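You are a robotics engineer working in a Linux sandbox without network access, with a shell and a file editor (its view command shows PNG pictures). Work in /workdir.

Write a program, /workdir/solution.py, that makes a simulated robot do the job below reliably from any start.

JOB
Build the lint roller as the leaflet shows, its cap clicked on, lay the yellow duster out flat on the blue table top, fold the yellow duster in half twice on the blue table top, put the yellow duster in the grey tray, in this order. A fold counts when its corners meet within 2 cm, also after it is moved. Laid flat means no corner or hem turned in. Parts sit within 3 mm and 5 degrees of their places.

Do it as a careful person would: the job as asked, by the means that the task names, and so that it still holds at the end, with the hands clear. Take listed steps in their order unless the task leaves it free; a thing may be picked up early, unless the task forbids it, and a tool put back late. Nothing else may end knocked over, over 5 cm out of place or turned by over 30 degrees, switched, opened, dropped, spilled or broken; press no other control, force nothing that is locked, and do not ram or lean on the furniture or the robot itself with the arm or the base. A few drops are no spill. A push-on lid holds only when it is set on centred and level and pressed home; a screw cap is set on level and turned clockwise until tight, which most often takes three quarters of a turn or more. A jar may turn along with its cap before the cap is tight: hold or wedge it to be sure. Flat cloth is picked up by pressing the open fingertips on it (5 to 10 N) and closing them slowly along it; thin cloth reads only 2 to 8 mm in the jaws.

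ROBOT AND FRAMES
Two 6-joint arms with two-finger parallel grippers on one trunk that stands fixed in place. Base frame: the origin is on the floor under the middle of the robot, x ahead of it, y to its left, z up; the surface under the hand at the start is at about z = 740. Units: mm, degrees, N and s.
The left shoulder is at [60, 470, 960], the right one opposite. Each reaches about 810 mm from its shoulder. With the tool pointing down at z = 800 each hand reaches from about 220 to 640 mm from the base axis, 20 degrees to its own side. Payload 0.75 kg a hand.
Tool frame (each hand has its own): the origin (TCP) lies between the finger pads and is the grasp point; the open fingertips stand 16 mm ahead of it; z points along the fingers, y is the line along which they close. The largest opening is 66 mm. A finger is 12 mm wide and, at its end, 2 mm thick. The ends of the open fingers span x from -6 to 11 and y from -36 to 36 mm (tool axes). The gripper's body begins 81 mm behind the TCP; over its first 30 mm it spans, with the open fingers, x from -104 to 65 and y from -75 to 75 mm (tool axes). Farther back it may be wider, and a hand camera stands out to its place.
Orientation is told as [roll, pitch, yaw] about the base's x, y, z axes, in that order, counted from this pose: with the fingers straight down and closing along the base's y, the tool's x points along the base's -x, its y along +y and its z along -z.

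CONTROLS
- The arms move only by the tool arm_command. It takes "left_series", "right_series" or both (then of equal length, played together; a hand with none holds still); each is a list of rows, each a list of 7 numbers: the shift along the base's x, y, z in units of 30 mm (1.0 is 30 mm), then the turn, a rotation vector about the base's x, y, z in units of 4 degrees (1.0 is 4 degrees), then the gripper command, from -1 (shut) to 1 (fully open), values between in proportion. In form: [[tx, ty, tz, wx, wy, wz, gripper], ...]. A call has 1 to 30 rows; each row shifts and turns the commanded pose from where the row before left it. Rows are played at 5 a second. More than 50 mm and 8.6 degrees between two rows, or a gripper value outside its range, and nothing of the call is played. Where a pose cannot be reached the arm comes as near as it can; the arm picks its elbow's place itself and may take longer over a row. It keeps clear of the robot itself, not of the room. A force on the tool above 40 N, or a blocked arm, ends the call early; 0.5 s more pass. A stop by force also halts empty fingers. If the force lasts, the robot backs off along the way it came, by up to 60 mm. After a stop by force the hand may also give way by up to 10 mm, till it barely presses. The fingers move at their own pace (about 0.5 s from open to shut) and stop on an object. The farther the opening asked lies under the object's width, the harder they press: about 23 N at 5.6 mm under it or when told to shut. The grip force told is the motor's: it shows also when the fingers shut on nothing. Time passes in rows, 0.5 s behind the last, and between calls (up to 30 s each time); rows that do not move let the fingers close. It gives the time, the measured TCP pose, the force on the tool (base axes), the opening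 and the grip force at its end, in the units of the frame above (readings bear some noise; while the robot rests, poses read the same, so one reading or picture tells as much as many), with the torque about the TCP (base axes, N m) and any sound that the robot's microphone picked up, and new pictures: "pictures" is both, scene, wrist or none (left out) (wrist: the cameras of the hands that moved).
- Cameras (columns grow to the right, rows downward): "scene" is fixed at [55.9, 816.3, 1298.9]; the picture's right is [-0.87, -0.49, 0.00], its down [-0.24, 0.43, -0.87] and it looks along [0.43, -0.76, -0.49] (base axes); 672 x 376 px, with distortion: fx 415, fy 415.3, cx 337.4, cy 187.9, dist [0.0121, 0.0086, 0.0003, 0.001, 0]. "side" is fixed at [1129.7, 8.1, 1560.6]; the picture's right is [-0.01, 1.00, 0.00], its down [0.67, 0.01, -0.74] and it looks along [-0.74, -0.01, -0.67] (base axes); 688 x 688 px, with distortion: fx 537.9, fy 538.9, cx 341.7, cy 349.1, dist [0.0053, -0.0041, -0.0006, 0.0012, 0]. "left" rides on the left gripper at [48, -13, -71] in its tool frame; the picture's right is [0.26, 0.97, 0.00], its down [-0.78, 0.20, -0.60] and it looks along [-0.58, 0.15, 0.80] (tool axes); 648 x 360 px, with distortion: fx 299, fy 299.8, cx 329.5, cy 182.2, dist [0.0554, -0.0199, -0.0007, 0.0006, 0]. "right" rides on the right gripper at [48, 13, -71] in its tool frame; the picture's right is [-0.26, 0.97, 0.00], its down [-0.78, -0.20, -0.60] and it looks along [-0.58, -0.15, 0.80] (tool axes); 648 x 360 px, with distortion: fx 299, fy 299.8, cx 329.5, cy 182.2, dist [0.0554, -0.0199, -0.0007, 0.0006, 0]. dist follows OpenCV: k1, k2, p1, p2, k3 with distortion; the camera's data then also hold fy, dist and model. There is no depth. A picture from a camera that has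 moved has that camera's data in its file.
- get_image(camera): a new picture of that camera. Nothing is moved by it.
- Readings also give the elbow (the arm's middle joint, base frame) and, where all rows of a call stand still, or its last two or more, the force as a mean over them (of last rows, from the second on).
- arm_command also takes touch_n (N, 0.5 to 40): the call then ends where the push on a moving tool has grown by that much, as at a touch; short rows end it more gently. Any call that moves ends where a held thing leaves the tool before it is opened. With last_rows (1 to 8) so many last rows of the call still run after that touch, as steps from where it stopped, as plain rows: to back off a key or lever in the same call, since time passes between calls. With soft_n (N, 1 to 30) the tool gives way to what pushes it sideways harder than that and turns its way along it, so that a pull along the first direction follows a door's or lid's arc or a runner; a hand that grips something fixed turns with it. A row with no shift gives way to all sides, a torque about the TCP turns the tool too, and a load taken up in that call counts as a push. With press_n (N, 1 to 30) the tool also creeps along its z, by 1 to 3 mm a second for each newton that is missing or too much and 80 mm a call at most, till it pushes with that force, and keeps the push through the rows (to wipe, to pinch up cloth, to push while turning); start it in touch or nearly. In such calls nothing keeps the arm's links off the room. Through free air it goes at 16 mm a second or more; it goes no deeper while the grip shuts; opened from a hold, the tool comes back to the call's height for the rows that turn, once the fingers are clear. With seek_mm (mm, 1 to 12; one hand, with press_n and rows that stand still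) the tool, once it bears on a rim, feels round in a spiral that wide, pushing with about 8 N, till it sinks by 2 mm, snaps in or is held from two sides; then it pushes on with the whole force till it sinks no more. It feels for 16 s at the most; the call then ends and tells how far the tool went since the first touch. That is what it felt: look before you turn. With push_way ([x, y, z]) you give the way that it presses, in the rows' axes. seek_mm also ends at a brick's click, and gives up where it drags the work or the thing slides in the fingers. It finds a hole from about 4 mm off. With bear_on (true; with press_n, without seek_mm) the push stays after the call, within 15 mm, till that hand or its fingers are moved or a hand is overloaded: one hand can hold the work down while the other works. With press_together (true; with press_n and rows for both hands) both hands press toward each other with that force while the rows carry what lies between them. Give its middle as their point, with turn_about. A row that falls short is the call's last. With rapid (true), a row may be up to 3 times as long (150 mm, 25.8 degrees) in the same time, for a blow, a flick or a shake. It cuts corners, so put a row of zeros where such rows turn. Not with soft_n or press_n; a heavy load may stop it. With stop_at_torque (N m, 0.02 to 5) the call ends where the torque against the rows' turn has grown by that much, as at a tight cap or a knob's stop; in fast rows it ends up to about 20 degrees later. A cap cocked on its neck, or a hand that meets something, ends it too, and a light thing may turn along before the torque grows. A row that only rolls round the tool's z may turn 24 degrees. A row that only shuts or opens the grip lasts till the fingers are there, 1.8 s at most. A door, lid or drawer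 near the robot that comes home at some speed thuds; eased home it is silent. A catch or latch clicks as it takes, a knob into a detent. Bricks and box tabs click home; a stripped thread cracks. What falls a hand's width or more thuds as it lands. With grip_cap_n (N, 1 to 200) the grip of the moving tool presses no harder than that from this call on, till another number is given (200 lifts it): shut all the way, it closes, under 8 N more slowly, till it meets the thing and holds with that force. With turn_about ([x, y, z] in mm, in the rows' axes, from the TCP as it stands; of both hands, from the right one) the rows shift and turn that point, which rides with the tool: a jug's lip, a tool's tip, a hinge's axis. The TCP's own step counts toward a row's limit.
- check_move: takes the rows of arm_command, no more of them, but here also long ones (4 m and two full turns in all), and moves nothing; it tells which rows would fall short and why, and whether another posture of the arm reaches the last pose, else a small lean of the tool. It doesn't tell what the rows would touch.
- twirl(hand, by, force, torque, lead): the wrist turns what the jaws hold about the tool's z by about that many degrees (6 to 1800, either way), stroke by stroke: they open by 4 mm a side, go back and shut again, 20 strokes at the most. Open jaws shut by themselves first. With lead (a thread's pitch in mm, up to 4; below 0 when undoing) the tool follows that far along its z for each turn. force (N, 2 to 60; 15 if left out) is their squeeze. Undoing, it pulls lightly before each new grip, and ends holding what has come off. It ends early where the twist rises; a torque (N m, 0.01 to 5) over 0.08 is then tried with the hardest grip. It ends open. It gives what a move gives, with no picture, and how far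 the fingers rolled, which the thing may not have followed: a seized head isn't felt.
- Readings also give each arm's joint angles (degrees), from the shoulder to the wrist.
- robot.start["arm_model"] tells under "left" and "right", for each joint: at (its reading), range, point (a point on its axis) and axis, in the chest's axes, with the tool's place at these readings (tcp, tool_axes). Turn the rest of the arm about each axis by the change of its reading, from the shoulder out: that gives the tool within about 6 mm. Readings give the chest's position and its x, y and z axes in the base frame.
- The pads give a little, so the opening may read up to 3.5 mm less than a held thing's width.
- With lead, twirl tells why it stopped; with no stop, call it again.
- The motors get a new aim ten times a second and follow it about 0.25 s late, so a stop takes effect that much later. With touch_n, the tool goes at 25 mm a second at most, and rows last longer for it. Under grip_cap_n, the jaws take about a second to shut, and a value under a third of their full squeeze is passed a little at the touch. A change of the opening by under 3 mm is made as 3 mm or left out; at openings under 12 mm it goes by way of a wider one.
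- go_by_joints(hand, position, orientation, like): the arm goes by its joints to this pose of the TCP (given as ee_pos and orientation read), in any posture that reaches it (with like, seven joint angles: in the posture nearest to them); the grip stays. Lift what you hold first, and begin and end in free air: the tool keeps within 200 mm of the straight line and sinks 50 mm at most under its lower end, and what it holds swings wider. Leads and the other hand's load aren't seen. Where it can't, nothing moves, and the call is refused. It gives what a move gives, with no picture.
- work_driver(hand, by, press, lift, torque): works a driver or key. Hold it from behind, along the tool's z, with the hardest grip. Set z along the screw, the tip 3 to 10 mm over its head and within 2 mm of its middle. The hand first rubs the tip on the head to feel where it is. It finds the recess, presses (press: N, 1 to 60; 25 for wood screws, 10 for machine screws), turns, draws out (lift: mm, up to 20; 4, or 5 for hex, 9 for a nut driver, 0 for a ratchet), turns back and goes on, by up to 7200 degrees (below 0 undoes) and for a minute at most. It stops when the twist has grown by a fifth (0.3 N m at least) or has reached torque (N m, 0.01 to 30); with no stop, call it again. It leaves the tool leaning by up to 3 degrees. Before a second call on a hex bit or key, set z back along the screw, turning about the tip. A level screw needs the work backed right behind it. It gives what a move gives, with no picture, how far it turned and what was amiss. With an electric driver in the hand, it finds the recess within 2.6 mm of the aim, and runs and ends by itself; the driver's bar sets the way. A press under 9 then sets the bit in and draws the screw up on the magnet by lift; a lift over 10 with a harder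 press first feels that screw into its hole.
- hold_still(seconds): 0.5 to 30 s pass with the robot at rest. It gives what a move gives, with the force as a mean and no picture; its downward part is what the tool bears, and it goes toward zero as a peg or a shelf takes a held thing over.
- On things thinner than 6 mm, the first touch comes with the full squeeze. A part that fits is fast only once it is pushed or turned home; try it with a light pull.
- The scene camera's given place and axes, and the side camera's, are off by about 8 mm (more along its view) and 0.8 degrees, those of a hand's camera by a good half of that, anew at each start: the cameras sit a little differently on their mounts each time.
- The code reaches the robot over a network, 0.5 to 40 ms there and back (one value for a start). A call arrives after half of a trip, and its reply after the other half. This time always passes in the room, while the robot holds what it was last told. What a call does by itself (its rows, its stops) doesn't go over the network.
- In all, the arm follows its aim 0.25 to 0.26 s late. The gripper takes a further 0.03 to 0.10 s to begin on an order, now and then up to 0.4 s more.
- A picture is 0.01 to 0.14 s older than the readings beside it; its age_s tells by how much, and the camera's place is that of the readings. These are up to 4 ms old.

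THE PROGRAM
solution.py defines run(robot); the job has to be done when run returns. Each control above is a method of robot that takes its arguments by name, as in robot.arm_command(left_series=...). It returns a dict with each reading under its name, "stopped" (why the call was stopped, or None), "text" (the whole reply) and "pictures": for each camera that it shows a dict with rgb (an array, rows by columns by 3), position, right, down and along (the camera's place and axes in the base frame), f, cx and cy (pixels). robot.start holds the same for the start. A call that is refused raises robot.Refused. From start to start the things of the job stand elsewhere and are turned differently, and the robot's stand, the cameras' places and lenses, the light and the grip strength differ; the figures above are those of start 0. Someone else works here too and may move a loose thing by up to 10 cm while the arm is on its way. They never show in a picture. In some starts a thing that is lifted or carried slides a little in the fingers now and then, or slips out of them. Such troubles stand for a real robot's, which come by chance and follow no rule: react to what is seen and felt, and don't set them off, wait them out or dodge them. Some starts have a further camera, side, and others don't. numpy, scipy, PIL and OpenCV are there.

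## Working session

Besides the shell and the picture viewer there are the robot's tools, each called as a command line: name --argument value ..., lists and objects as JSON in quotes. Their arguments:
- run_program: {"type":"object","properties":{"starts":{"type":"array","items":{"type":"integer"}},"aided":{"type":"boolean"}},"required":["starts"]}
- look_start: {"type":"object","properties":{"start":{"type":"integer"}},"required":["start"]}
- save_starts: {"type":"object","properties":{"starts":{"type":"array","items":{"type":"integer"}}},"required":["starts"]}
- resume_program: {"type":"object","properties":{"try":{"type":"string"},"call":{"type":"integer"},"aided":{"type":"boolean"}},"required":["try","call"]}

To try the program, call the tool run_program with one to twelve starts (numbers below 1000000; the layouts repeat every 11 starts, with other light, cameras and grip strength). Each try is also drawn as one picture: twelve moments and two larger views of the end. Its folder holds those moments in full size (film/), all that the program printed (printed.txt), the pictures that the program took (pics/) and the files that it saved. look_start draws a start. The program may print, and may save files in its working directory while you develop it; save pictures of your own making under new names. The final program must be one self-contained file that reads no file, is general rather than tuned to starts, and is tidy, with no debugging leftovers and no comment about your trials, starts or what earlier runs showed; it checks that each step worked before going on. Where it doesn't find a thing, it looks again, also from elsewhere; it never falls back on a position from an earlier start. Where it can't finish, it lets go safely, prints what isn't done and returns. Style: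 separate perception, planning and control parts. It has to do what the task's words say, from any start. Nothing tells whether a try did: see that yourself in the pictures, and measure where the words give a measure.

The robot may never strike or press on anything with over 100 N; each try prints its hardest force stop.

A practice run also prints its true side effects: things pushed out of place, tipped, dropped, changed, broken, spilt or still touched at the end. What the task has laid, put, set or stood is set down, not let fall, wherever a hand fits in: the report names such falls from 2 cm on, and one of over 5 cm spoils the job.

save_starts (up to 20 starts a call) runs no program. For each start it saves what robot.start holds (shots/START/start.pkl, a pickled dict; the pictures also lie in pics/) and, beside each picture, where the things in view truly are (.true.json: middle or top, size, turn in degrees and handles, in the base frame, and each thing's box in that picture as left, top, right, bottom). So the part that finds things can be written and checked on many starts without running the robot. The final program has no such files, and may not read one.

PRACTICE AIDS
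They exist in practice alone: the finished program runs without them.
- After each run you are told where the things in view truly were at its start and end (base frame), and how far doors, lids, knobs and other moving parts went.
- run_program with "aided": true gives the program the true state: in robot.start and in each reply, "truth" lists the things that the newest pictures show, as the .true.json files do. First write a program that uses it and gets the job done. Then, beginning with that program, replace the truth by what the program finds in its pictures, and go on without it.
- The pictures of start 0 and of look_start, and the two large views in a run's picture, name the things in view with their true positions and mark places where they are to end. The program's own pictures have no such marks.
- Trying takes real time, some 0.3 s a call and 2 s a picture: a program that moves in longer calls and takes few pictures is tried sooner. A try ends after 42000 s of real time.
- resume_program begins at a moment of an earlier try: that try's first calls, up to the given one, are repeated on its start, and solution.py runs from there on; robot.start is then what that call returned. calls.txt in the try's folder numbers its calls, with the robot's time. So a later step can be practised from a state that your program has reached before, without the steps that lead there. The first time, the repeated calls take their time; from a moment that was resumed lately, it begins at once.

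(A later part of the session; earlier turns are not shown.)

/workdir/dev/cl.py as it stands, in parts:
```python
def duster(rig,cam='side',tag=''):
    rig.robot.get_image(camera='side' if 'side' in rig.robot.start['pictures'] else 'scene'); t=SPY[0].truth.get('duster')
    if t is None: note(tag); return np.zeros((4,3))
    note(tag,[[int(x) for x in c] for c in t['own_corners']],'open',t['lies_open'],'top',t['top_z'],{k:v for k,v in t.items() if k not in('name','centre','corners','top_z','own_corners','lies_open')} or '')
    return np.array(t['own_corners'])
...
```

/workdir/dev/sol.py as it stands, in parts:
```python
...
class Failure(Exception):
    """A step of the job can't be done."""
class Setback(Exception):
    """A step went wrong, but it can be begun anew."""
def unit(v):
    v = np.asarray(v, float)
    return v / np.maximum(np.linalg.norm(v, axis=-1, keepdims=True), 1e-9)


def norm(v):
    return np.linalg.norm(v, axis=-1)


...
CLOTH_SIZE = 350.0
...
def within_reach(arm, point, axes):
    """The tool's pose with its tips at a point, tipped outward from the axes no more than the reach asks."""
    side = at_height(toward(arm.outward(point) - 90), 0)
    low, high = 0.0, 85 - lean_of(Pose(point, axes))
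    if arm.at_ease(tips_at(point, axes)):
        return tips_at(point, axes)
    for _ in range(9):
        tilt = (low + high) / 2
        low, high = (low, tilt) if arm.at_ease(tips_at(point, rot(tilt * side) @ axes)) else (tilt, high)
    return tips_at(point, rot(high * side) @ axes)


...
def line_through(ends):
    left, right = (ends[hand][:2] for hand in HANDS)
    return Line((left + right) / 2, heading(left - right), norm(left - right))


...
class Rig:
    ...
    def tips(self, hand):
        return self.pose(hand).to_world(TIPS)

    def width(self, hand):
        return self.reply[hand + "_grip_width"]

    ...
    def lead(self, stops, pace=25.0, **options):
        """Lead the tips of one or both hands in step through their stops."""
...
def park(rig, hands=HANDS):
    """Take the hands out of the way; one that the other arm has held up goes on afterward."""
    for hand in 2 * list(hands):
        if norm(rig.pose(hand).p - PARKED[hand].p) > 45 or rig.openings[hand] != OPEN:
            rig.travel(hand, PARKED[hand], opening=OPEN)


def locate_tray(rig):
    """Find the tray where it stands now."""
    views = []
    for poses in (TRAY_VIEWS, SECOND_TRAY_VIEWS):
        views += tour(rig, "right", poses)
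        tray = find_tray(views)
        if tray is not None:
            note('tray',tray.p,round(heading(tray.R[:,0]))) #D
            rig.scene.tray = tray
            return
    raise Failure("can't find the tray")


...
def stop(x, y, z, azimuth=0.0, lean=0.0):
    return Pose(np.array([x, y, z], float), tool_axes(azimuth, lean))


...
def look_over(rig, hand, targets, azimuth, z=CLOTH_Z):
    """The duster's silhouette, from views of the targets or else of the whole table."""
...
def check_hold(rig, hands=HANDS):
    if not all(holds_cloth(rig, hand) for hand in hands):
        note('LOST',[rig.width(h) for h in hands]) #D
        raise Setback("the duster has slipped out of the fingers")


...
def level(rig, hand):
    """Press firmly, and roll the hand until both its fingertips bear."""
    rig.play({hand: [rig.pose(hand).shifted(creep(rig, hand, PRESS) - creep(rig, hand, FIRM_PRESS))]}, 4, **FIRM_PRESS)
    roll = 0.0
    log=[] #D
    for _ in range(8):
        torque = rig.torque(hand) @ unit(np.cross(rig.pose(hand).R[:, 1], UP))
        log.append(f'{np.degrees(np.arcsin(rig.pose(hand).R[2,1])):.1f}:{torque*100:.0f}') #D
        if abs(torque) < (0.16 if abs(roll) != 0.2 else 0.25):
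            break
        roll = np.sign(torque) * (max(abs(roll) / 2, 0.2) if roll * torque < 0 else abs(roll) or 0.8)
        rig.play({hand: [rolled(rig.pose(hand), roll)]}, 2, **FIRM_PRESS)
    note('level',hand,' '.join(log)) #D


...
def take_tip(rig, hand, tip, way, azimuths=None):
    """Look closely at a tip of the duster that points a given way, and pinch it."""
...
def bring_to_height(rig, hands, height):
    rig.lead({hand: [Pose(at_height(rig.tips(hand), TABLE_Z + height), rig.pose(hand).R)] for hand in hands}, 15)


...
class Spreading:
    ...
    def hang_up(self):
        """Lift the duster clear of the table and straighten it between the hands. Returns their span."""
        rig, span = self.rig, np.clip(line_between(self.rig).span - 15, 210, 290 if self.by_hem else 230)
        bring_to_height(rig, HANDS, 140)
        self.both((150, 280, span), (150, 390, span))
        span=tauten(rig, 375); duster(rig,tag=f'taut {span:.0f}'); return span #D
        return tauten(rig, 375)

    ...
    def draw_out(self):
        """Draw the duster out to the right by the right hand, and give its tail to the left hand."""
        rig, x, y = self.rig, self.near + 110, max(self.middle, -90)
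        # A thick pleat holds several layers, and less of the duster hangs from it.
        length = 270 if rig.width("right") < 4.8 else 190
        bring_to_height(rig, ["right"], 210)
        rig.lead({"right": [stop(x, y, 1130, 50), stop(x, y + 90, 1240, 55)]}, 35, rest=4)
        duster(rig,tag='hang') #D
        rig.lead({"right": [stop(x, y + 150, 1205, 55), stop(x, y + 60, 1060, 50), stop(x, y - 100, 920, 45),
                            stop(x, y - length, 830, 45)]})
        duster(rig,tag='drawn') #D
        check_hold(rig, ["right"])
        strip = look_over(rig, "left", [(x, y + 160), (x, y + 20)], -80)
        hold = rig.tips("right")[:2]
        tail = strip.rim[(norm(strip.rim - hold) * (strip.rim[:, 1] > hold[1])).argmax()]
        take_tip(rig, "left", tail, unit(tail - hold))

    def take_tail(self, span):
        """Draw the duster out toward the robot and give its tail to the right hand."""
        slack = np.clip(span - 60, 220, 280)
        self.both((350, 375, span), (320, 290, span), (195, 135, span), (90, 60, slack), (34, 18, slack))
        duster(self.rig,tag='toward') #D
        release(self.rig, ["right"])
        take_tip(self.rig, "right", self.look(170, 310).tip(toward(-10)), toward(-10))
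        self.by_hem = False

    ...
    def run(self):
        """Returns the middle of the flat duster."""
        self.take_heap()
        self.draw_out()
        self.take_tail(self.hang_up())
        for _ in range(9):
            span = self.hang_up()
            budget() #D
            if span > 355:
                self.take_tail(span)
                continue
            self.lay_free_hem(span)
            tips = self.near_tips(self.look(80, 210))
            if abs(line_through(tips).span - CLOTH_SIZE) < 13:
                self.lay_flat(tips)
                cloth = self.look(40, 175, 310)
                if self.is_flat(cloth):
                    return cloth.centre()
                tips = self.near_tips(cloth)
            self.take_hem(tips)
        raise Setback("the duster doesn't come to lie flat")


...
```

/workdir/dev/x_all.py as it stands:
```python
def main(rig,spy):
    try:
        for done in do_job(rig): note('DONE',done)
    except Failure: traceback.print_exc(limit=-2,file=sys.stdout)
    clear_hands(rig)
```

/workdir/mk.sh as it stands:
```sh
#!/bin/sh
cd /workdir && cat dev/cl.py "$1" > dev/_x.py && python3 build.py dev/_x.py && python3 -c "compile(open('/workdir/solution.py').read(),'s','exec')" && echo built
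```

View /workdir/view/m.png

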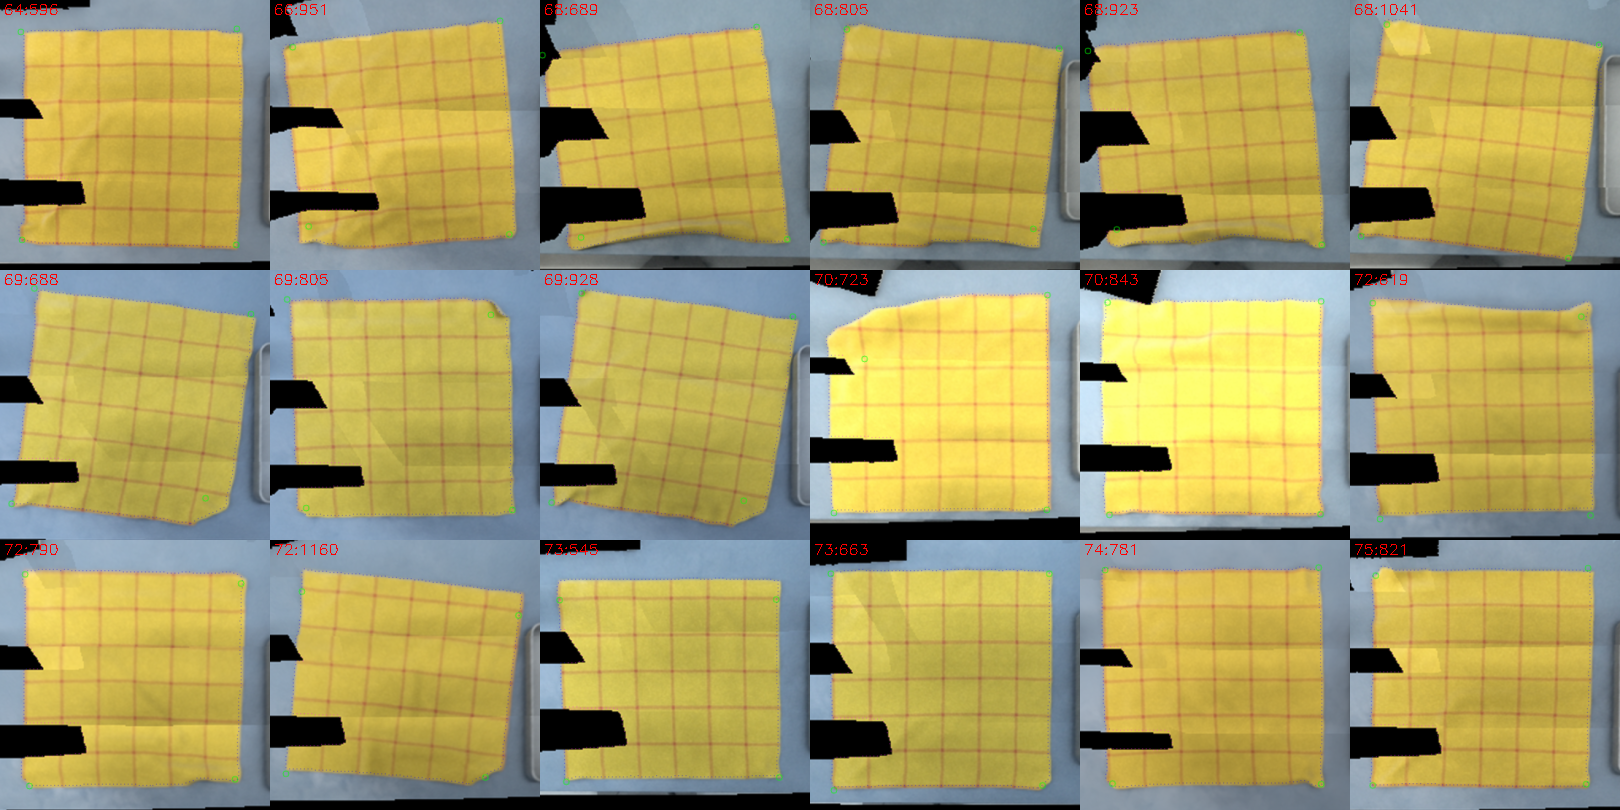

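```bash
cd /workdir && cat > /tmp/e2.py <<'EOF'
import sys; sys.path.insert(0,'dev'); from ed import *
P='e_planning'; J='j_folding'; I='i_duster'
cut(I,"        # A thick pleat holds several","    def take_tail",'''        # A thick pleat holds several layers, and less of the duster hangs from it.
        for length in (270, 160, 60) if rig.width("right") < 4.8 else (190, 110, 40):
            bring_to_height(rig, ["right"], 210)
            rig.lead({"right": [stop(x, y, 1130, 50), stop(x, y + 90, 1240, 55)]}, 35, rest=4)
            duster(rig,tag='hang') #D
            rig.lead({"right": [stop(x, y + 150, 1205, 55), stop(x, y + 60, 1060, 50), stop(x, y - 0.4 * length, 920, 45),
                                stop(x, y - length, 830, 45)]})
            duster(rig,tag=f'drawn {length}') #D
            check_hold(rig, ["right"])
            strip = look_over(rig, "left", [(x, y + 160), (x, y + 20)], -80)
            hold = rig.tips("right")[:2]
            tail = strip.rim[(norm(strip.rim - hold) * (strip.rim[:, 1] > hold[1])).argmax()]
            try:
                return take_tip(rig, "left", tail, unit(tail - hold))
            except Setback:
                park(rig, ["left"])
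        raise Setback("the duster's tail can't be pinched")

''')
sub(I,'''        for _ in range(9):
            span = self.hang_up()''','''        least_hem = 0
        for _ in range(7):
            span = self.hang_up()''')
sub(I,'''            if abs(line_through(tips).span - CLOTH_SIZE) < 13:
''','''            hem = line_through(tips).span
            if hem < least_hem:
                raise Setback("a side of the duster stays turned in")
            least_hem = min(hem + 25, 320) if hem < 320 else 0
            if abs(hem - CLOTH_SIZE) < 13:
''')
sub('g_survey','''            return
    raise Failure("can't find the tray")''','''            return
    if rig.scene.tray is None:
        raise Failure("can't find the tray")''')
sub(J,"    for _ in range(8):\n        yield 1","    for _ in range(20):\n        yield 1")
EOF
python3 /tmp/e2.py; grep -n "tray" src/c_scene.py | head; sed -i 's/^LIMIT=.*/LIMIT=4800/' dev/cl.py; ./mk.sh dev/x_all.py; python3 dev/names.py
```

```text
95:def find_tray(views):
96:    """The middle of the tray at the height of its rim."""
built
```

```bash
cd /workdir && grep -n "tray" src/e_planning.py src/g_survey.py | head -20; sed -n '/^def take_corner/,/^def see_far/p' src/j_folding.py | grep -v '#D'
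```

```text
src/e_planning.py:48:        self.leaflet = self.tray = self.front = None
src/e_planning.py:70:        if self.tray is not None and "tray" not in skip:
src/e_planning.py:71:            x, y, z = self.tray.to_local(points).T
src/e_planning.py:75:    def in_tray(self, points, margin):
src/e_planning.py:76:        """Whether all points lie within the tray's outline, and by a margin."""
src/e_planning.py:77:        local = self.tray.to_local([at_height(point, TRAY_RIM) for point in points])
src/e_planning.py:261:    skip = ["tray"] if scene.in_tray([pose.to_world(TIPS)], 50) else []
src/e_planning.py:347:    """The square beside the tray that leaves the most room to the tray, the other things and the table's edge."""
src/e_planning.py:348:    first = scene.tray.p[1] + (TRAY_SIZE + CLOTH_SIZE) / 2
src/e_planning.py:352:        others = scene.distance(square + [*ground, 0], ["tray"]).min()
src/g_survey.py:40:def locate_tray(rig):
src/g_survey.py:41:    """Find the tray where it stands now."""
src/g_survey.py:45:        tray = find_tray(views)
src/g_survey.py:46:        if tray is not None:
src/g_survey.py:47:            note('tray',tray.p,round(heading(tray.R[:,0]))) #D
src/g_survey.py:48:            rig.scene.tray = tray
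src/g_survey.py:50:    if rig.scene.tray is None:
src/g_survey.py:51:        raise Failure("can't find the tray")
src/g_survey.py:57:    tray_views = tour(rig, "right", TRAY_VIEWS)
src/g_survey.py:63:        if not any(calibrate_mount(view) for view in tray_views + views if view.arm is arm):
def take_corner(rig, hand, corner, line, inward, layers):
    """Take a corner of the edge that runs along a line, with a flap between the fingers.

    Returns the flap's length, or None if that doesn't show, and the corner's distance to the side.
    Only an upright finger gets under all the layers.
    """
    ways = inward, -SIDES[hand] * toward(line.angle)

    def plan():
        return stance_at(rig, hand, corner + MARGINS[layers][hand] * ways[1], inward, layers, line.azimuth(hand))

    rig.travel(hand, backed_off(plan(), 42), opening=EDGE_OPENINGS[layers])
    corner = see_corner(rig, hand, corner, ways)
    touch_down(rig, {hand: plan()}, 10)
    level(rig, hand)
    corner = see_corner(rig, hand, corner, ways, **FIRM_PRESS)
    margin = (rig.tips(hand)[:2] - corner) @ ways[1]
    gather(rig, {hand: scooping(rig.pose(hand), inward, layers)}, FIRM_PRESS)
    check_hold(rig, [hand])
    # The right hand comes first, and then leans away for both.
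    axes = tool_axes(line.azimuth(hand), sum(map(line.lean, HANDS)) * (hand == "right"))
    rig.lead({hand: [Pose(at_height(rig.tips(hand)[:2] - 4 * inward, TABLE_Z + 7), axes)]}, 4)
    red = find_line(rig.look(hand), rig.tips(hand)[:2], inward, np.arange(18, 54, 0.5), CLOTH_Z + 2 * layers)
    return None if red is None else LINE_SPACING - red, margin


def take_edge(rig, ends, layers):
    """Take the duster's near edge at both its ends. Returns the line that the hands hold, their flaps and their margins."""
    edge = line_through(ends)
    inward = toward(edge.angle - 90)
    shift = draw_ahead(rig, grip_line(ends, MARGINS[layers]), inward)
    line = grip_line(ends, MARGINS[layers]).shifted(shift)
    flaps, margins = {}, {}
    flaps["right"], margins["right"] = take_corner(rig, "right", ends["right"] + shift, line, inward, layers)
    # Raising a flap draws the edge's other end along.
    drawn = rig.tips("right")[:2] - line.end("right") - FLAPS[layers] * inward - 8 * toward(line.angle)
    flaps["left"], margins["left"] = take_corner(rig, "left", ends["left"] + shift + drawn, line, inward, layers)
    span = CLOTH_SIZE / layers - sum(margins.values()) - 4 * layers
    return Line(line_between(rig).centre, edge.angle, span), flaps, margins


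def see_far_edge(rig, ends):
```

run_program --starts '[76,77,78,79,80,81,82,83,84,85,86,87]' --aided true

```text
start 76: the program ran to its end; ended at 1461 s after 980 calls; force stops 0; side effects: none; picture: runs/113_start76/film.png
truly, at the start (base frame, mm): roller drum middle [400.0, 141.0, 784.0], turned -29.0 degrees; bearing ring middle [391.0, 42.0, 746.0], turned 112.0 degrees; fresh lint roll middle [481.0, 116.0, 790.0], turned 69.0 degrees; roller cover middle [302.0, 302.0, 802.0], turned -10.0 degrees; roller end cap middle [328.0, 136.0, 749.0], turned -124.0 degrees; yellow duster middle [462.0, -98.0, 761.0], its own corners [[515.0, 9.0, 756.0], [451.0, -92.0, 741.0], [358.0, -149.0, 741.0], [531.0, -105.0, 769.0]], 19% lying open; blue table top top [560.0, -45.0, 740.0], turned -90.0 degrees; tray top [390.0, -390.0, 744.0], turned -90.0 degrees; lint roller handle middle [490.0, 225.0, 849.0], turned -90.0 degrees; grey tray middle [390.0, -390.0, 755.0], turned -90.0 degrees
truly, at the end (base frame, mm): roller cover middle [491.0, 223.0, 903.0], turned 87.0 degrees; yellow duster middle [367.0, -84.0, 758.0], its own corners [[410.0, 17.0, 745.0], [316.0, -38.0, 741.0], [304.0, -191.0, 742.0], [323.0, 2.0, 742.0]], 21% lying open; blue table top top [560.0, -45.0, 740.0], turned -90.0 degrees; tray top [390.0, -390.0, 744.0], turned -90.0 degrees; grey tray middle [390.0, -390.0, 755.0], turned -90.0 degrees; lint roller handle middle [490.0, 225.0, 849.0], turned -93.0 degrees

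start 77: the program ran to its end; ended at 1559 s after 1080 calls; force stops 0; side effects: none; picture: runs/113_start77/film.png
truly, at the start (base frame, mm): roller drum middle [359.0, 143.0, 784.0], turned 127.0 degrees; bearing ring middle [234.0, 122.0, 746.0], turned 3.0 degrees; fresh lint roll middle [332.0, 284.0, 790.0], turned -126.0 degrees; roller cover middle [460.0, 396.0, 802.0], turned -13.0 degrees; roller end cap middle [259.0, 361.0, 749.0], turned 2.0 degrees; yellow duster middle [444.0, -84.0, 762.0], its own corners [[485.0, 10.0, 771.0], [437.0, -81.0, 741.0], [375.0, -159.0, 743.0], [514.0, -82.0, 759.0]], 18% lying open; blue table top top [560.0, -45.0, 740.0], turned -90.0 degrees; tray top [390.0, -390.0, 744.0], turned -90.0 degrees; lint roller handle middle [490.0, 225.0, 849.0], turned -90.0 degrees; leaflet middle [701.0, 298.0, 873.0], turned -74.0 degrees
truly, at the end (base frame, mm): roller cover middle [489.0, 224.0, 903.0], turned 33.0 degrees; yellow duster middle [384.0, -383.0, 748.0], its own corners [[297.0, -304.0, 746.0], [295.0, -306.0, 745.0], [279.0, -325.0, 745.0], [292.0, -306.0, 747.0]], 27% lying open; blue table top top [560.0, -45.0, 740.0], turned -90.0 degrees; tray top [390.0, -390.0, 744.0], turned -90.0 degrees; grey tray middle [390.0, -390.0, 755.0], turned -90.0 degrees; lint roller handle middle [490.0, 225.0, 849.0], turned -88.0 degrees

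start 78: the program ran to its end; ended at 1563 s after 1055 calls; force stops 0; side effects: none; picture: runs/113_start78/film.png
truly, at the start (base frame, mm): roller drum middle [360.0, 122.0, 784.0], turned -81.0 degrees; bearing ring middle [511.0, 365.0, 746.0], turned 53.0 degrees; fresh lint roll middle [301.0, 260.0, 790.0], turned 88.0 degrees; roller cover middle [377.0, 196.0, 802.0], turned 178.0 degrees; roller end cap middle [418.0, 327.0, 749.0], turned 86.0 degrees; yellow duster middle [536.0, -24.0, 763.0], its own corners [[595.0, 71.0, 746.0], [526.0, -4.0, 741.0], [431.0, -62.0, 741.0], [600.0, -45.0, 761.0]], 18% lying open; blue table top top [610.0, 5.0, 740.0], turned -90.0 degrees; tray top [440.0, -340.0, 744.0], turned -90.0 degrees; lint roller handle middle [540.0, 275.0, 849.0], turned -90.0 degrees; grey tray middle [440.0, -340.0, 755.0], turned -90.0 degrees
truly, at the end (base frame, mm): roller cover middle [540.0, 273.0, 903.0], turned -93.0 degrees; yellow duster middle [414.0, -19.0, 756.0], its own corners [[395.0, 178.0, 741.0], [403.0, 41.0, 747.0], [411.0, -214.0, 773.0], [414.0, -60.0, 741.0]], 23% lying open; blue table top top [610.0, 5.0, 740.0], turned -90.0 degrees; tray top [440.0, -340.0, 744.0], turned -90.0 degrees; grey tray middle [440.0, -340.0, 755.0], turned -90.0 degrees; lint roller handle middle [540.0, 275.0, 849.0], turned -88.0 degrees

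start 79: the program ran to its end; ended at 2107 s after 1528 calls; force stops 0; side effects: none; picture: runs/113_start79/film.png
truly, at the start (base frame, mm): roller drum middle [417.0, 47.0, 784.0], turned 107.0 degrees; bearing ring middle [592.0, 145.0, 746.0], turned -58.0 degrees; fresh lint roll middle [532.0, 341.0, 790.0], turned 6.0 degrees; roller cover middle [389.0, 171.0, 802.0], turned 59.0 degrees; roller end cap middle [491.0, 131.0, 749.0], turned -148.0 degrees; yellow duster middle [489.0, -119.0, 763.0], its own corners [[559.0, -13.0, 761.0], [481.0, -103.0, 741.0], [383.0, -135.0, 741.0], [559.0, -143.0, 760.0]], 20% lying open; blue table top top [610.0, -45.0, 740.0], turned -90.0 degrees; tray top [440.0, -390.0, 744.0], turned -90.0 degrees; lint roller handle middle [540.0, 225.0, 849.0], turned -90.0 degrees; grey tray middle [440.0, -390.0, 755.0], turned -90.0 degrees
truly, at the end (base frame, mm): roller cover middle [540.0, 225.0, 903.0], turned 106.0 degrees; yellow duster middle [436.0, -378.0, 748.0], its own corners [[350.0, -304.0, 758.0], [351.0, -296.0, 747.0], [349.0, -294.0, 749.0], [353.0, -289.0, 749.0]], 26% lying open; blue table top top [610.0, -45.0, 740.0], turned -90.0 degrees; tray top [440.0, -390.0, 744.0], turned -90.0 degrees; grey tray middle [440.0, -390.0, 755.0], turned -90.0 degrees; lint roller handle middle [540.0, 225.0, 849.0], turned -96.0 degrees

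start 80: the program ran to its end; ended at 430 s after 323 calls; force stops 0; side effects: none; picture: runs/113_start80/film.png
truly, at the start (base frame, mm): roller drum middle [322.0, 169.0, 784.0], turned -48.0 degrees; bearing ring middle [306.0, 338.0, 746.0], turned -147.0 degrees; fresh lint roll middle [402.0, 222.0, 790.0], turned 15.0 degrees; roller cover middle [610.0, 371.0, 802.0], turned -35.0 degrees; roller end cap middle [212.0, 192.0, 749.0], turned 137.0 degrees; yellow duster middle [517.0, -117.0, 762.0], its own corners [[605.0, -31.0, 768.0], [506.0, -91.0, 741.0], [398.0, -151.0, 741.0], [585.0, -128.0, 768.0]], 20% lying open; blue table top top [560.0, -45.0, 740.0], turned -90.0 degrees; tray top [390.0, -390.0, 744.0], turned -90.0 degrees; lint roller handle middle [490.0, 225.0, 849.0], turned -90.0 degrees; grey tray middle [390.0, -390.0, 755.0], turned -90.0 degrees
truly, at the end (base frame, mm): roller drum middle [490.0, 225.0, 897.0], turned -72.0 degrees; bearing ring middle [491.0, 225.0, 847.0], turned -32.0 degrees; fresh lint roll middle [489.0, 225.0, 891.0], turned -25.0 degrees; roller cover middle [610.0, 371.0, 802.0], turned -35.0 degrees; roller end cap middle [490.0, 225.0, 951.0], turned -79.0 degrees; yellow duster middle [517.0, -117.0, 762.0], its own corners [[605.0, -31.0, 768.0], [506.0, -91.0, 741.0], [398.0, -151.0, 741.0], [585.0, -128.0, 768.0]], 20% lying open; blue table top top [560.0, -45.0, 740.0], turned -90.0 degrees; tray top [390.0, -390.0, 744.0], turned -90.0 degrees; leaflet middle [764.0, 308.0, 873.0], turned -91.0 degrees; lint roller handle middle [490.0, 225.0, 849.0], turned -91.0 degrees; grey tray middle [390.0, -390.0, 755.0], turned -90.0 degrees

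start 81: the program ran to its end; ended at 1676 s after 1150 calls; force stops 0; side effects: none; picture: runs/113_start81/film.png
truly, at the start (base frame, mm): roller drum middle [251.0, 101.0, 784.0], turned -35.0 degrees; bearing ring middle [523.0, 111.0, 746.0], turned -113.0 degrees; fresh lint roll middle [421.0, 366.0, 790.0], turned -69.0 degrees; roller cover middle [262.0, 370.0, 802.0], turned 33.0 degrees; roller end cap middle [434.0, 210.0, 749.0], turned 3.0 degrees; yellow duster middle [494.0, -39.0, 763.0], its own corners [[543.0, 60.0, 745.0], [477.0, -35.0, 741.0], [392.0, -90.0, 742.0], [566.0, -65.0, 742.0]], 18% lying open; blue table top top [560.0, 5.0, 740.0], turned -90.0 degrees; tray top [390.0, -340.0, 744.0], turned -90.0 degrees; lint roller handle middle [490.0, 275.0, 849.0], turned -90.0 degrees; leaflet middle [713.0, 274.0, 873.0], turned -107.0 degrees
truly, at the end (base frame, mm): roller cover middle [490.0, 274.0, 903.0], turned 138.0 degrees; yellow duster middle [357.0, 38.0, 756.0], its own corners [[400.0, 25.0, 748.0], [342.0, 143.0, 741.0], [393.0, -159.0, 741.0], [313.0, -13.0, 744.0]], 24% lying open; blue table top top [560.0, 5.0, 740.0], turned -90.0 degrees; tray top [390.0, -340.0, 744.0], turned -90.0 degrees; grey tray middle [390.0, -340.0, 755.0], turned -90.0 degrees; lint roller handle middle [490.0, 275.0, 849.0], turned -93.0 degrees

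start 82: the program ran to its end; ended at 2044 s after 1426 calls; force stops 0; side effects: none; picture: runs/113_start82/film.png
truly, at the start (base frame, mm): roller drum middle [413.0, 390.0, 784.0], turned 163.0 degrees; bearing ring middle [302.0, 156.0, 746.0], turned 130.0 degrees; fresh lint roll middle [336.0, 308.0, 790.0], turned -88.0 degrees; roller cover middle [456.0, 470.0, 802.0], turned -41.0 degrees; roller end cap middle [225.0, 356.0, 749.0], turned 158.0 degrees; yellow duster middle [383.0, -14.0, 761.0], its own corners [[452.0, 73.0, 748.0], [373.0, -22.0, 741.0], [281.0, -45.0, 742.0], [448.0, -35.0, 749.0]], 18% lying open; blue table top top [510.0, 5.0, 740.0], turned -90.0 degrees; tray top [340.0, -340.0, 744.0], turned -90.0 degrees; lint roller handle middle [440.0, 275.0, 849.0], turned -90.0 degrees; leaflet middle [637.0, 366.0, 873.0], turned -99.0 degrees; grey tray middle [340.0, -340.0, 755.0], turned -90.0 degrees
truly, at the end (base frame, mm): roller cover middle [439.0, 273.0, 903.0], turned 15.0 degrees; yellow duster middle [331.0, -347.0, 749.0], its own corners [[230.0, -286.0, 757.0], [239.0, -271.0, 751.0], [246.0, -269.0, 750.0], [241.0, -270.0, 752.0]], 26% lying open; blue table top top [510.0, 5.0, 740.0], turned -90.0 degrees; tray top [340.0, -342.0, 744.0], turned -90.0 degrees; grey tray middle [340.0, -342.0, 755.0], turned -90.0 degrees; lint roller handle middle [440.0, 275.0, 849.0], turned -91.0 degrees; leaflet middle [637.0, 366.0, 873.0], turned -99.0 degrees

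start 83: the program ran to its end; ended at 422 s after 323 calls; force stops 0; side effects: none; picture: runs/113_start83/film.png
truly, at the start (base frame, mm): roller drum middle [305.0, 225.0, 784.0], turned -10.0 degrees; bearing ring middle [315.0, 154.0, 746.0], turned 12.0 degrees; fresh lint roll middle [294.0, 307.0, 790.0], turned 143.0 degrees; roller cover middle [383.0, 344.0, 802.0], turned 117.0 degrees; roller end cap middle [458.0, 109.0, 749.0], turned -11.0 degrees; yellow duster middle [422.0, -101.0, 760.0], its own corners [[473.0, -1.0, 754.0], [415.0, -100.0, 741.0], [336.0, -178.0, 741.0], [451.0, -89.0, 790.0]], 18% lying open; blue table top top [510.0, -45.0, 740.0], turned -90.0 degrees; tray top [340.0, -390.0, 744.0], turned -90.0 degrees; lint roller handle middle [440.0, 225.0, 849.0], turned -90.0 degrees
truly, at the end (base frame, mm): roller drum middle [440.0, 225.0, 897.0], turned -83.0 degrees; bearing ring middle [440.0, 226.0, 847.0], turned -53.0 degrees; fresh lint roll middle [439.0, 226.0, 891.0], turned 45.0 degrees; roller cover middle [383.0, 344.0, 802.0], turned 117.0 degrees; roller end cap middle [440.0, 225.0, 951.0], turned -46.0 degrees; yellow duster middle [422.0, -101.0, 760.0], its own corners [[473.0, -1.0, 754.0], [415.0, -100.0, 741.0], [336.0, -178.0, 741.0], [451.0, -89.0, 790.0]], 18% lying open; blue table top top [510.0, -45.0, 740.0], turned -90.0 degrees; tray top [340.0, -390.0, 744.0], turned -90.0 degrees; lint roller handle middle [440.0, 225.0, 849.0], turned -93.0 degrees; leaflet middle [651.0, 322.0, 873.0], turned -74.0 degrees; grey tray middle [340.0, -390.0, 755.0], turned -90.0 degrees

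start 84: the program ran to its end; ended at 1406 s after 1029 calls; force stops 0; side effects: none; picture: runs/113_start84/film.png
truly, at the start (base frame, mm): roller drum middle [393.0, 209.0, 784.0], turned 146.0 degrees; bearing ring middle [357.0, 27.0, 746.0], turned -159.0 degrees; fresh lint roll middle [316.0, 329.0, 790.0], turned -138.0 degrees; roller cover middle [490.0, 236.0, 802.0], turned -123.0 degrees; roller end cap middle [293.0, 104.0, 749.0], turned -70.0 degrees; yellow duster middle [516.0, -216.0, 761.0], its own corners [[553.0, -104.0, 762.0], [509.0, -210.0, 741.0], [432.0, -316.0, 741.0], [584.0, -200.0, 750.0]], 18% lying open; blue table top top [560.0, -145.0, 740.0], turned -90.0 degrees; tray top [390.0, -490.0, 744.0], turned -90.0 degrees; lint roller handle middle [490.0, 125.0, 849.0], turned -90.0 degrees; leaflet middle [684.0, 126.0, 873.0], turned -88.0 degrees
truly, at the end (base frame, mm): roller cover middle [490.0, 125.0, 903.0], turned -97.0 degrees; yellow duster middle [396.0, -486.0, 749.0], its own corners [[316.0, -399.0, 754.0], [325.0, -395.0, 757.0], [318.0, -392.0, 745.0], [311.0, -411.0, 755.0]], 25% lying open; blue table top top [560.0, -145.0, 740.0], turned -90.0 degrees; tray top [390.0, -490.0, 744.0], turned -90.0 degrees; grey tray middle [390.0, -490.0, 755.0], turned -90.0 degrees; model drawer unit middle [330.0, 730.0, 769.0], turned -90.0 degrees

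start 85: the program ran to its end; ended at 1752 s after 1207 calls; force stops 0; side effects: none; picture: runs/113_start85/film.png
truly, at the start (base frame, mm): roller drum middle [483.0, 105.0, 784.0], turned 107.0 degrees; bearing ring middle [421.0, 382.0, 746.0], turned 118.0 degrees; fresh lint roll middle [259.0, 358.0, 790.0], turned 22.0 degrees; roller cover middle [397.0, 261.0, 802.0], turned -131.0 degrees; roller end cap middle [393.0, 124.0, 749.0], turned -100.0 degrees; yellow duster middle [448.0, -138.0, 758.0], its own corners [[474.0, -24.0, 763.0], [438.0, -124.0, 741.0], [386.0, -263.0, 741.0], [515.0, -126.0, 773.0]], 18% lying open; blue table top top [560.0, -95.0, 740.0], turned -90.0 degrees; tray top [390.0, -440.0, 744.0], turned -90.0 degrees; lint roller handle middle [490.0, 175.0, 849.0], turned -90.0 degrees; grey tray middle [390.0, -440.0, 755.0], turned -90.0 degrees
truly, at the end (base frame, mm): roller cover middle [489.0, 174.0, 903.0], turned -54.0 degrees; yellow duster middle [375.0, -105.0, 748.0], its own corners [[367.0, -277.0, 741.0], [378.0, 26.0, 745.0], [355.0, 78.0, 741.0], [353.0, -261.0, 750.0]], 29% lying open; blue table top top [560.0, -95.0, 740.0], turned -90.0 degrees; tray top [390.0, -440.0, 744.0], turned -90.0 degrees; grey tray middle [390.0, -440.0, 755.0], turned -90.0 degrees; lint roller handle middle [490.0, 175.0, 849.0], turned -92.0 degrees; model drawer unit middle [330.0, 780.0, 769.0], turned -90.0 degrees

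start 86: the program ran to its end; ended at 1766 s after 1134 calls; force stops 0; side effects: none; picture: runs/113_start86/film.png
truly, at the start (base frame, mm): roller drum middle [344.0, 177.0, 784.0], turned -156.0 degrees; bearing ring middle [303.0, 370.0, 746.0], turned -155.0 degrees; fresh lint roll middle [278.0, -59.0, 790.0], turned -131.0 degrees; roller cover middle [270.0, 251.0, 802.0], turned 89.0 degrees; roller end cap middle [424.0, 366.0, 749.0], turned 128.0 degrees; yellow duster middle [507.0, -85.0, 758.0], its own corners [[542.0, 35.0, 759.0], [503.0, -64.0, 741.0], [428.0, -197.0, 741.0], [565.0, -73.0, 797.0]], 20% lying open; blue table top top [560.0, -95.0, 740.0], turned -90.0 degrees; tray top [390.0, -440.0, 744.0], turned -90.0 degrees; lint roller handle middle [490.0, 175.0, 849.0], turned -90.0 degrees
truly, at the end (base frame, mm): roller cover middle [490.0, 176.0, 903.0], turned 176.0 degrees; yellow duster middle [357.0, -100.0, 752.0], its own corners [[391.0, 17.0, 749.0], [401.0, 6.0, 741.0], [386.0, -275.0, 743.0], [379.0, -251.0, 741.0]], 28% lying open; blue table top top [560.0, -95.0, 740.0], turned -90.0 degrees; tray top [390.0, -440.0, 744.0], turned -90.0 degrees; grey tray middle [390.0, -440.0, 755.0], turned -90.0 degrees; lint roller handle middle [490.0, 175.0, 849.0], turned -90.0 degrees; model drawer unit middle [330.0, 780.0, 769.0], turned -90.0 degrees

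start 87: the program ran to its end; ended at 1601 s after 1186 calls; force stops 0; side effects: none; picture: runs/113_start87/film.png
truly, at the start (base frame, mm): roller drum middle [400.0, 141.0, 784.0], turned -29.0 degrees; bearing ring middle [391.0, 42.0, 746.0], turned 112.0 degrees; fresh lint roll middle [481.0, 116.0, 790.0], turned 69.0 degrees; roller cover middle [302.0, 302.0, 802.0], turned -10.0 degrees; roller end cap middle [328.0, 136.0, 749.0], turned -124.0 degrees; yellow duster middle [462.0, -98.0, 761.0], its own corners [[515.0, 9.0, 756.0], [451.0, -92.0, 741.0], [358.0, -149.0, 741.0], [531.0, -105.0, 769.0]], 19% lying open; blue table top top [560.0, -45.0, 740.0], turned -90.0 degrees; tray top [390.0, -390.0, 744.0], turned -90.0 degrees; lint roller handle middle [490.0, 225.0, 849.0], turned -90.0 degrees
truly, at the end (base frame, mm): roller cover middle [491.0, 223.0, 903.0], turned 97.0 degrees; yellow duster middle [388.0, -385.0, 751.0], its own corners [[281.0, -319.0, 748.0], [297.0, -301.0, 752.0], [377.0, -303.0, 757.0], [444.0, -414.0, 751.0]], 26% lying open; blue table top top [560.0, -45.0, 740.0], turned -90.0 degrees; tray top [390.0, -390.0, 744.0], turned -90.0 degrees; grey tray middle [390.0, -390.0, 755.0], turned -90.0 degrees; lint roller handle middle [490.0, 225.0, 849.0], turned -91.0 degrees
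```

```bash
cd /workdir; python3 dev/seq.py '113_*'
```

```text
113_start76 t330 t270 H250 t308 H316 t287 H342 r- l39 F(234 251 186 373|92|74) H358 t349 H394 t374 t271 H270 t376 <the duster doesn't come to lie flat.>
    t277 t203 <if time.time()-SPY[0].t0>LIMIT: raise Failure('dev time limit')>
    <<run_path>.Failure: dev time limit> |  t=1444 rt=4801
113_start77 t317 t186 H40 <the duster's hem doesn't lie open.>
    t371 t280 H320 t323 H310 t331 H352 r21 l27 F(347 354 354 350|5|4) r31 l26 ml-3.5 mr-3.8 
    =FOLD1@1268/3624 G4,7 r30 l32 ml-2.9 mr-1.2 
    =FOLD2@1472/4279 G4,4,5,8,9,12 
    RECT (@1494/4297 G4,4,5,8,9,12 
    RECT (@1518/4368 G4,4,5,8,9,13 
    RECT (@1554/4531 G3,3,5,23,25,28 
    =END@1554/4532 G3,3,5,23,25,28 |  t=1557 rt=4534
113_start78 t231 t291 H268 t287 H291 <a side of the duster stays turned in.>
    t374 t240 H265 t374 t232 H306 t369 t252 H274 <a side of the duster stays turned in.>
    t243 t271 H336 t365 <if time.time()-SPY[0].t0>LIMIT: raise Failure('dev time limit')>
    <<run_path>.Failure: dev time limit> |  t=1545 rt=4856
113_start79 t370 t273 H310 t370 t231 H125 <the duster's hem doesn't lie open.>
    t370 t279 H294 t246 H335 t330 H321 t286 H360 r10 l- F(318 354 343 357|10|11) H347 t332 H346 r34 l30 F(346 354 345 357|11|8) r30 l33 ml-6.0 mr11.5 ml-1.5 mr7.7 ml-0.6 mr2.5 
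    =FOLD1@1813/4976 G5,14 r27 l19 ml-10.6 mr-3.9 ml-4.6 mr1.7 
    =FOLD2@2022/5736 G5,8,8,10,15,18 
    RECT (@2043/5754 G5,8,8,10,15,18 
    RECT (@2065/5819 G5,7,9,9,14,17 
    RECT (@2101/5931 G3,6,7,8,10,15 
    =END@2101/5931 G3,6,7,8,10,15 |  t=2104 rt=5934
113_start80  |  t=423 rt=528
113_start81 t372 t266 H280 t285 H240 <a side of the duster stays turned in.>
    t377 t267 H264 t235 H268 <a side of the duster stays turned in.>
    t376 t282 H305 t307 H312 <a side of the duster stays turned in.>
    t373 t319 H319 t265 H327 t320 <if time.time()-SPY[0].t0>LIMIT: raise Failure('dev time limit')>
    <<run_path>.Failure: dev time limit> |  t=1657 rt=4888
113_start82 t372 t256 H288 t260 H324 t296 H353 r30 l- F(350 350 348 353|24|6) H340 t338 H346 r- l17 F(340 340 354 356|21|23) H350 t339 H348 r29 l- F(339 348 316 356|19|6) H350 t321 H342 r- l25 F(345 351 350 354|19|14) H359 t345 H342 r30 l31 F(348 352 345 356|9|7) r28 l37 ml-8.0 mr-14.5 ml0.7 mr-1.3 
    =FOLD1@1754/4707 G8,13 r28 l23 ml-3.0 mr-4.3 
    =FOLD2@1953/5317 G2,4,10,11,11,13 
    RECT (@1975/5338 G2,4,10,11,11,13 
    RECT (@1999/5403 G3,4,10,11,13,14 
    RECT (@2039/5538 G2,5,7,17,19,23 
    =END@2039/5539 G2,5,7,17,19,23 |  t=2042 rt=5542
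113_start83  |  t=418 rt=525
113_start84 t371 t287 H345 r24 l33 F(324 357 320 354|6|8) H356 t328 H352 r23 l26 F(354 356 350 353|8|4) r25 l27 ml1.2 mr-3.1 
    =FOLD1@1053/2569 G4,9 r32 l32 ml-1.8 mr8.1 ml-2.5 mr4.1 ml4.3 mr2.0 ml-1.3 mr-1.8 
    =FOLD2@1312/3653 G3,4,7,19,20,21 
    RECT (@1332/3674 G3,4,7,19,20,21 
    RECT (@1360/3745 G3,4,7,20,21,22 
    RECT (@1401/3874 G7,8,10,13,20,21 
    =END@1401/3875 G7,8,10,13,20,21 |  t=1404 rt=3877
113_start85 t297 t348 H251 t321 H311 t372 t214 H152 <the duster's hem doesn't lie open.>
    t361 t241 H237 t372 t344 H312 t314 H292 <a side of the duster stays turned in.>
    t372 t278 H308 t294 H351 r30 l21 F(349 354 351 355|19|8) H348 t333 <if time.time()-SPY[0].t0>LIMIT: raise Failure('dev time limit')>
    <<run_path>.Failure: dev time limit> |  t=1732 rt=5228
113_start86 t325 t315 H324 t287 H276 t366 t253 H287 <a side of the duster stays turned in.>
    t371 t302 H246 t239 H266 <a side of the duster stays turned in.>
    t274 t220 H210 t198 H216 <a side of the duster stays turned in.>
    t372 t263 <if time.time()-SPY[0].t0>LIMIT: raise Failure('dev time limit')>
    <<run_path>.Failure: dev time limit> |  t=1750 rt=5137
113_start87 t370 t276 H153 <the duster's hem doesn't lie open.>
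    t371 t284 H226 t245 H279 t326 H339 r29 l28 F(348 351 353 355|8|6) r30 l31 ml12.0 mr-22.1 ml9.5 mr40.9 ml1.7 mr6.5 ml3.3 mr2.0 
    =FOLD1@1303/3503 G52,75 r24 l- ml-14.4 mr-6.1 ml-3.2 mr-0.3 
    =FOLD2@1515/4293 G4,78,78 
    RECT (@1535/4311 G4,78,78 
    RECT (@1558/4396 G6,78,82 
    RECT (@1596/4545 G24,80,97 
    =END@1596/4546 G24,80,97 |  t=1599 rt=4548
```

```bash
cd /workdir && cp -r src src_bak_113; tail -n 22 runs/113_start80/out.txt | cut -c1-220; tail -n 22 runs/113_start83/out.txt | cut -c1-220; cat src/h_roller.py | sed -n '150,330p'
```

```text
    build_roller(rig)
    ~~~~~~~~~~~~^^^^^
  File "solution.py", line 1909, in build_roller
    seated = pick(rig, name, reach_for(rig, name)) and Fitting(rig).run()
             ~~~~^^^^^^^^^^^^^^^^^^^^^^^^^^^^^^^^^
  File "solution.py", line 1647, in pick
    rig.grip([BUILDER], hold.width - 8, 5, gradually=True)
    ~~~~~~~~^^^^^^^^^^^^^^^^^^^^^^^^^^^^^^^^^^^^^^^^^^^^^^
  File "solution.py", line 1481, in grip
    return self.play(dict.fromkeys(hands, []), rest, opening, **options)
           ~~~~~~~~~^^^^^^^^^^^^^^^^^^^^^^^^^^^^^^^^^^^^^^^^^^^^^^^^^^^^
  File "solution.py", line 1464, in play
    self.reply = self.robot.arm_command(**series, **options)
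                 ~~~~~~~~~~~~~~~~~~~~~~^^^^^^^^^^^^^^^^^^^^^
  File "solution.py", line 2575, in call
    r=getattr(s.r,name)(**kw); s.n+=1; s.keep(name,kw,r); return r
           ~~~~~~~~~~~~^^
Refused: 1.003030303030303 is not a number from -1 to 1
    build_roller(rig)
    ~~~~~~~~~~~~^^^^^
  File "solution.py", line 1909, in build_roller
    seated = pick(rig, name, reach_for(rig, name)) and Fitting(rig).run()
             ~~~~^^^^^^^^^^^^^^^^^^^^^^^^^^^^^^^^^
  File "solution.py", line 1647, in pick
    rig.grip([BUILDER], hold.width - 8, 5, gradually=True)
    ~~~~~~~~^^^^^^^^^^^^^^^^^^^^^^^^^^^^^^^^^^^^^^^^^^^^^^
  File "solution.py", line 1481, in grip
    return self.play(dict.fromkeys(hands, []), rest, opening, **options)
           ~~~~~~~~~^^^^^^^^^^^^^^^^^^^^^^^^^^^^^^^^^^^^^^^^^^^^^^^^^^^^
  File "solution.py", line 1464, in play
    self.reply = self.robot.arm_command(**series, **options)
                 ~~~~~~~~~~~~~~~~~~~~~~^^^^^^^^^^^^^^^^^^^^^
  File "solution.py", line 2575, in call
    r=getattr(s.r,name)(**kw); s.n+=1; s.keep(name,kw,r); return r
           ~~~~~~~~~~~~^^
Refused: 1.003030303030303 is not a number from -1 to 1
            return None
        if held:
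            self.note_part(fit.body.pose)
        return (fit.body.pose.p - handle.pose.p) @ self.level

    def step(self, down, gain):
        """Go down a little, and take back a share of the error to the side."""
        before = self.foot()
        x, y, _ = before - self.aim
        self.rig.shift(BUILDER, self.level @ [-gain * x, -gain * y, -down], pace=6, rest=0)
        self.lag = max(0.0, self.lag + down - 1.1 * (before - self.foot())[2])
        self.trace.append(self.foot()) #D

    def descend(self, height, stride, patience):
        """Go down to a height. Returns False where the command gets ahead of the part by patience."""
        while self.foot()[2] > height:
            if self.lag > patience:
                return False
            self.step(np.clip(self.foot()[2] - height - 4, 2, stride), 0.3)
        return True

    def ease(self, rise=0.0):
        self.rig.shift(BUILDER, max(self.lag + rise, 0) * UP, pace=8, rest=0)
        self.lag = 0.0

    def arrive(self):
        """Come to the stand by way of a place from which it shows beside the part."""
        self.rig.shift(BUILDER, 25 * UP, pace=8, rest=0)
        aside = 0 if self.name in ("ring", "cap") else 70
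        lookouts = [self.goal(self.seat.clear + HOVER).shifted(self.level @ [-100, y, 0]) for y in (aside, -aside)]
        self.rig.travel(BUILDER, max(lookouts, key=lambda pose: min(self.rig.arms[BUILDER].leeway(pose), 0)))
        self.look_along(1.5)
        self.rig.move(BUILDER, self.goal(self.seat.clear + HOVER + 8), pace=20)
        self.rig.travel(WATCHER, plan_watching(self.scene, self.rig.arms[WATCHER], self.azimuth))

    def sink_to(self, height):
        """Come down to a height in free air, and close in on the aim."""
        for _ in range(14):
            gap = self.foot()[2] - height
            if gap < 1 and norm((self.foot() - self.aim)[:2]) < 0.6:
                break
            self.step(np.clip(0.5 * gap, 0, 5), 0.7)
        self.lag = 0.0

    def line_up(self):
        """Look at the part above the stand from both sides, then bring it just over its guide."""
        for height in (HOVER + 8, HOVER):
            self.rig.move(BUILDER, self.goal(self.seat.clear + height), pace=8, rest=0)
        self.look_along(0.8)
        self.look_across()
        for height in (HOVER - 5, HOVER - 10):
            self.rig.move(BUILDER, self.goal(self.seat.clear + height, self.seat.tilt), pace=8, rest=0)
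        self.sink_to(self.seat.entry + 10)
        self.look_across()
        self.sink_to(self.seat.entry + (1.2 if self.seat.tilt else 3))

    def hook(self):
        """Draw a tilted sleeve's low rim against its guide, and set the sleeve upright about that rim."""
        self.aim[0] -= 5.5
        self.sink_to(self.seat.entry + 1.2)
        for share in (0.75, 0.5, 0.25, 0):
            self.rig.move(BUILDER, self.goal(self.seat.entry - 3 + 4 * share, share * self.seat.tilt), rest=0)
            self.trace.append(self.foot()) #D

    def enter(self):
        """Bring the part onto its guide."""
        for along, across in self.AIMS:
            self.aim = np.array([along + (3.5 if self.seat.tilt else 0), across, 0.0])
            self.line_up()
            note('lined',*self.trace); self.trace=[] #D
            if self.seat.tilt:
                self.hook()
            ok=self.descend(self.seat.entry - (6 if self.seat.guide == "handle" else 12), 2, 9); note('ENTER',self.name,ok,*self.trace); self.trace=[] #D
            if self.descend(self.seat.entry - (6 if self.seat.guide == "handle" else 12), 2, 9):
                self.aim = np.zeros(3)
                self.look_along(0)
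                self.look_across()
                if self.foot()[2] < self.seat.entry - 3 and norm(self.foot()[:2]) < 5:
                    return
            self.ease(4)
            self.rig.shift(BUILDER, (self.seat.clear + HOVER - self.foot()[2]) * UP, pace=8)
        raise Setback(f"the {self.name} doesn't go onto the handle")

    def click(self):
        """Press the cap down until it is heard to click."""
        self.rig.heard.clear()
        while self.lag < 55 and self.rig.force(BUILDER)[2] < 33:
            self.step(3, 0.7)
            if any(word in sound for sound in self.rig.heard for word in ("snap", "click")):
                return True
        return False

    def push_home(self):
        """Bring the part from its guide's top to its seat."""
        for _ in range(6):
            if self.name != "cap":
                self.descend(self.seat.home - 4, 12, 7)
            clicked = self.name == "cap" and self.click()
            note('pushed',clicked,round(self.lag),*self.trace[::2],self.foot()); self.trace=[] #D
            self.ease(-4)
            if clicked:
                return
            self.look_along(0)
            self.look_across()
            if self.name != "cap" and self.foot()[2] < self.seat.home + 2.5:
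                return
            self.rig.move(BUILDER, self.goal(self.foot()[2] + 4), pace=4)
        raise Setback(f"the {self.name} doesn't go home")

    def leave(self):
        """Let go, and look whether the part is on the stand. Returns its height over its seat, or None."""
        let_go(self.rig)
        seated = Body(self.name, Pose(self.scene.bodies["stand"].pose.p + self.seat.home * UP, self.level))
        self.scene.bodies[self.name] = seated
        check_stand(self.scene, self.rig.look(BUILDER), 1.5)
        foot = self.look_across(held=False)
        note('SEATED',self.name,foot,self.seat.home) #D
        return None if foot is None else foot[2] - self.seat.home

    def take_again(self, gap):
        """Take hold of the part, which has stayed a gap above its seat, and bring it home."""
        body = self.scene.bodies[self.name] = Body(self.name, self.scene.bodies[self.name].pose.shifted(gap * UP))
        if pick(self.rig, self.name, holding(body, self.azimuth, self.hold.leans[0])):
            self.push_home()

    def put_back(self):
        """Draw the part off the stand and set it down where it stood."""
        rig = self.rig
        rig.shift(BUILDER, max(self.seat.clear + HOVER - self.foot()[2], 0) * UP, pace=8)
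        rig.travel(WATCHER, PARKED[WATCHER])
        goal = carrying(rig.held[BUILDER], self.origin, heading(self.origin.R[:, 0]))
        rig.travel(BUILDER, goal.shifted(40 * UP))
        for rise in (20, 8, 3, 0, -1):
            rig.move(BUILDER, goal.shifted(rise * UP), pace=5, rest=0)
        let_go(rig)
        self.scene.bodies[self.name] = Body(self.name, upright(self.origin.p))

    def run(self):
        """Returns whether the part is on its seat; in any case the hand has let go of it."""
        try:
            self.arrive()
            self.enter()
            self.push_home()
            gap = self.leave()
            if gap is not None and gap > 3:
                self.take_again(gap)
                self.leave()
            return True
        except Setback as setback:
            print(f"Trying again: {setback}.")
        if self.holds():
            self.put_back()
            return False
        gap = self.leave()
        if gap is None:
            del self.scene.bodies[self.name]
        elif gap > 2:
            self.take_again(gap)
            self.leave()
        return gap is not None


def build_roller(rig):
    for index, name in enumerate(PARTS):
        for attempt in range(4):
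            if index or attempt or not all(part in rig.scene.bodies for part in PARTS):
                find_again(rig, PARTS[index:])
            seated = pick(rig, name, reach_for(rig, name)) and Fitting(rig).run()
            rig.travel(WATCHER, PARKED[WATCHER])
            if seated:
                break
        else:
            raise Failure(f"the {name} can't be put on the handle")
        checkpoint(rig,name); print({n:(t['centre'],t['tilt']) for n,t in SPY[0].truth.items() if n in ('stand',name)}) #D
    park(rig)
```

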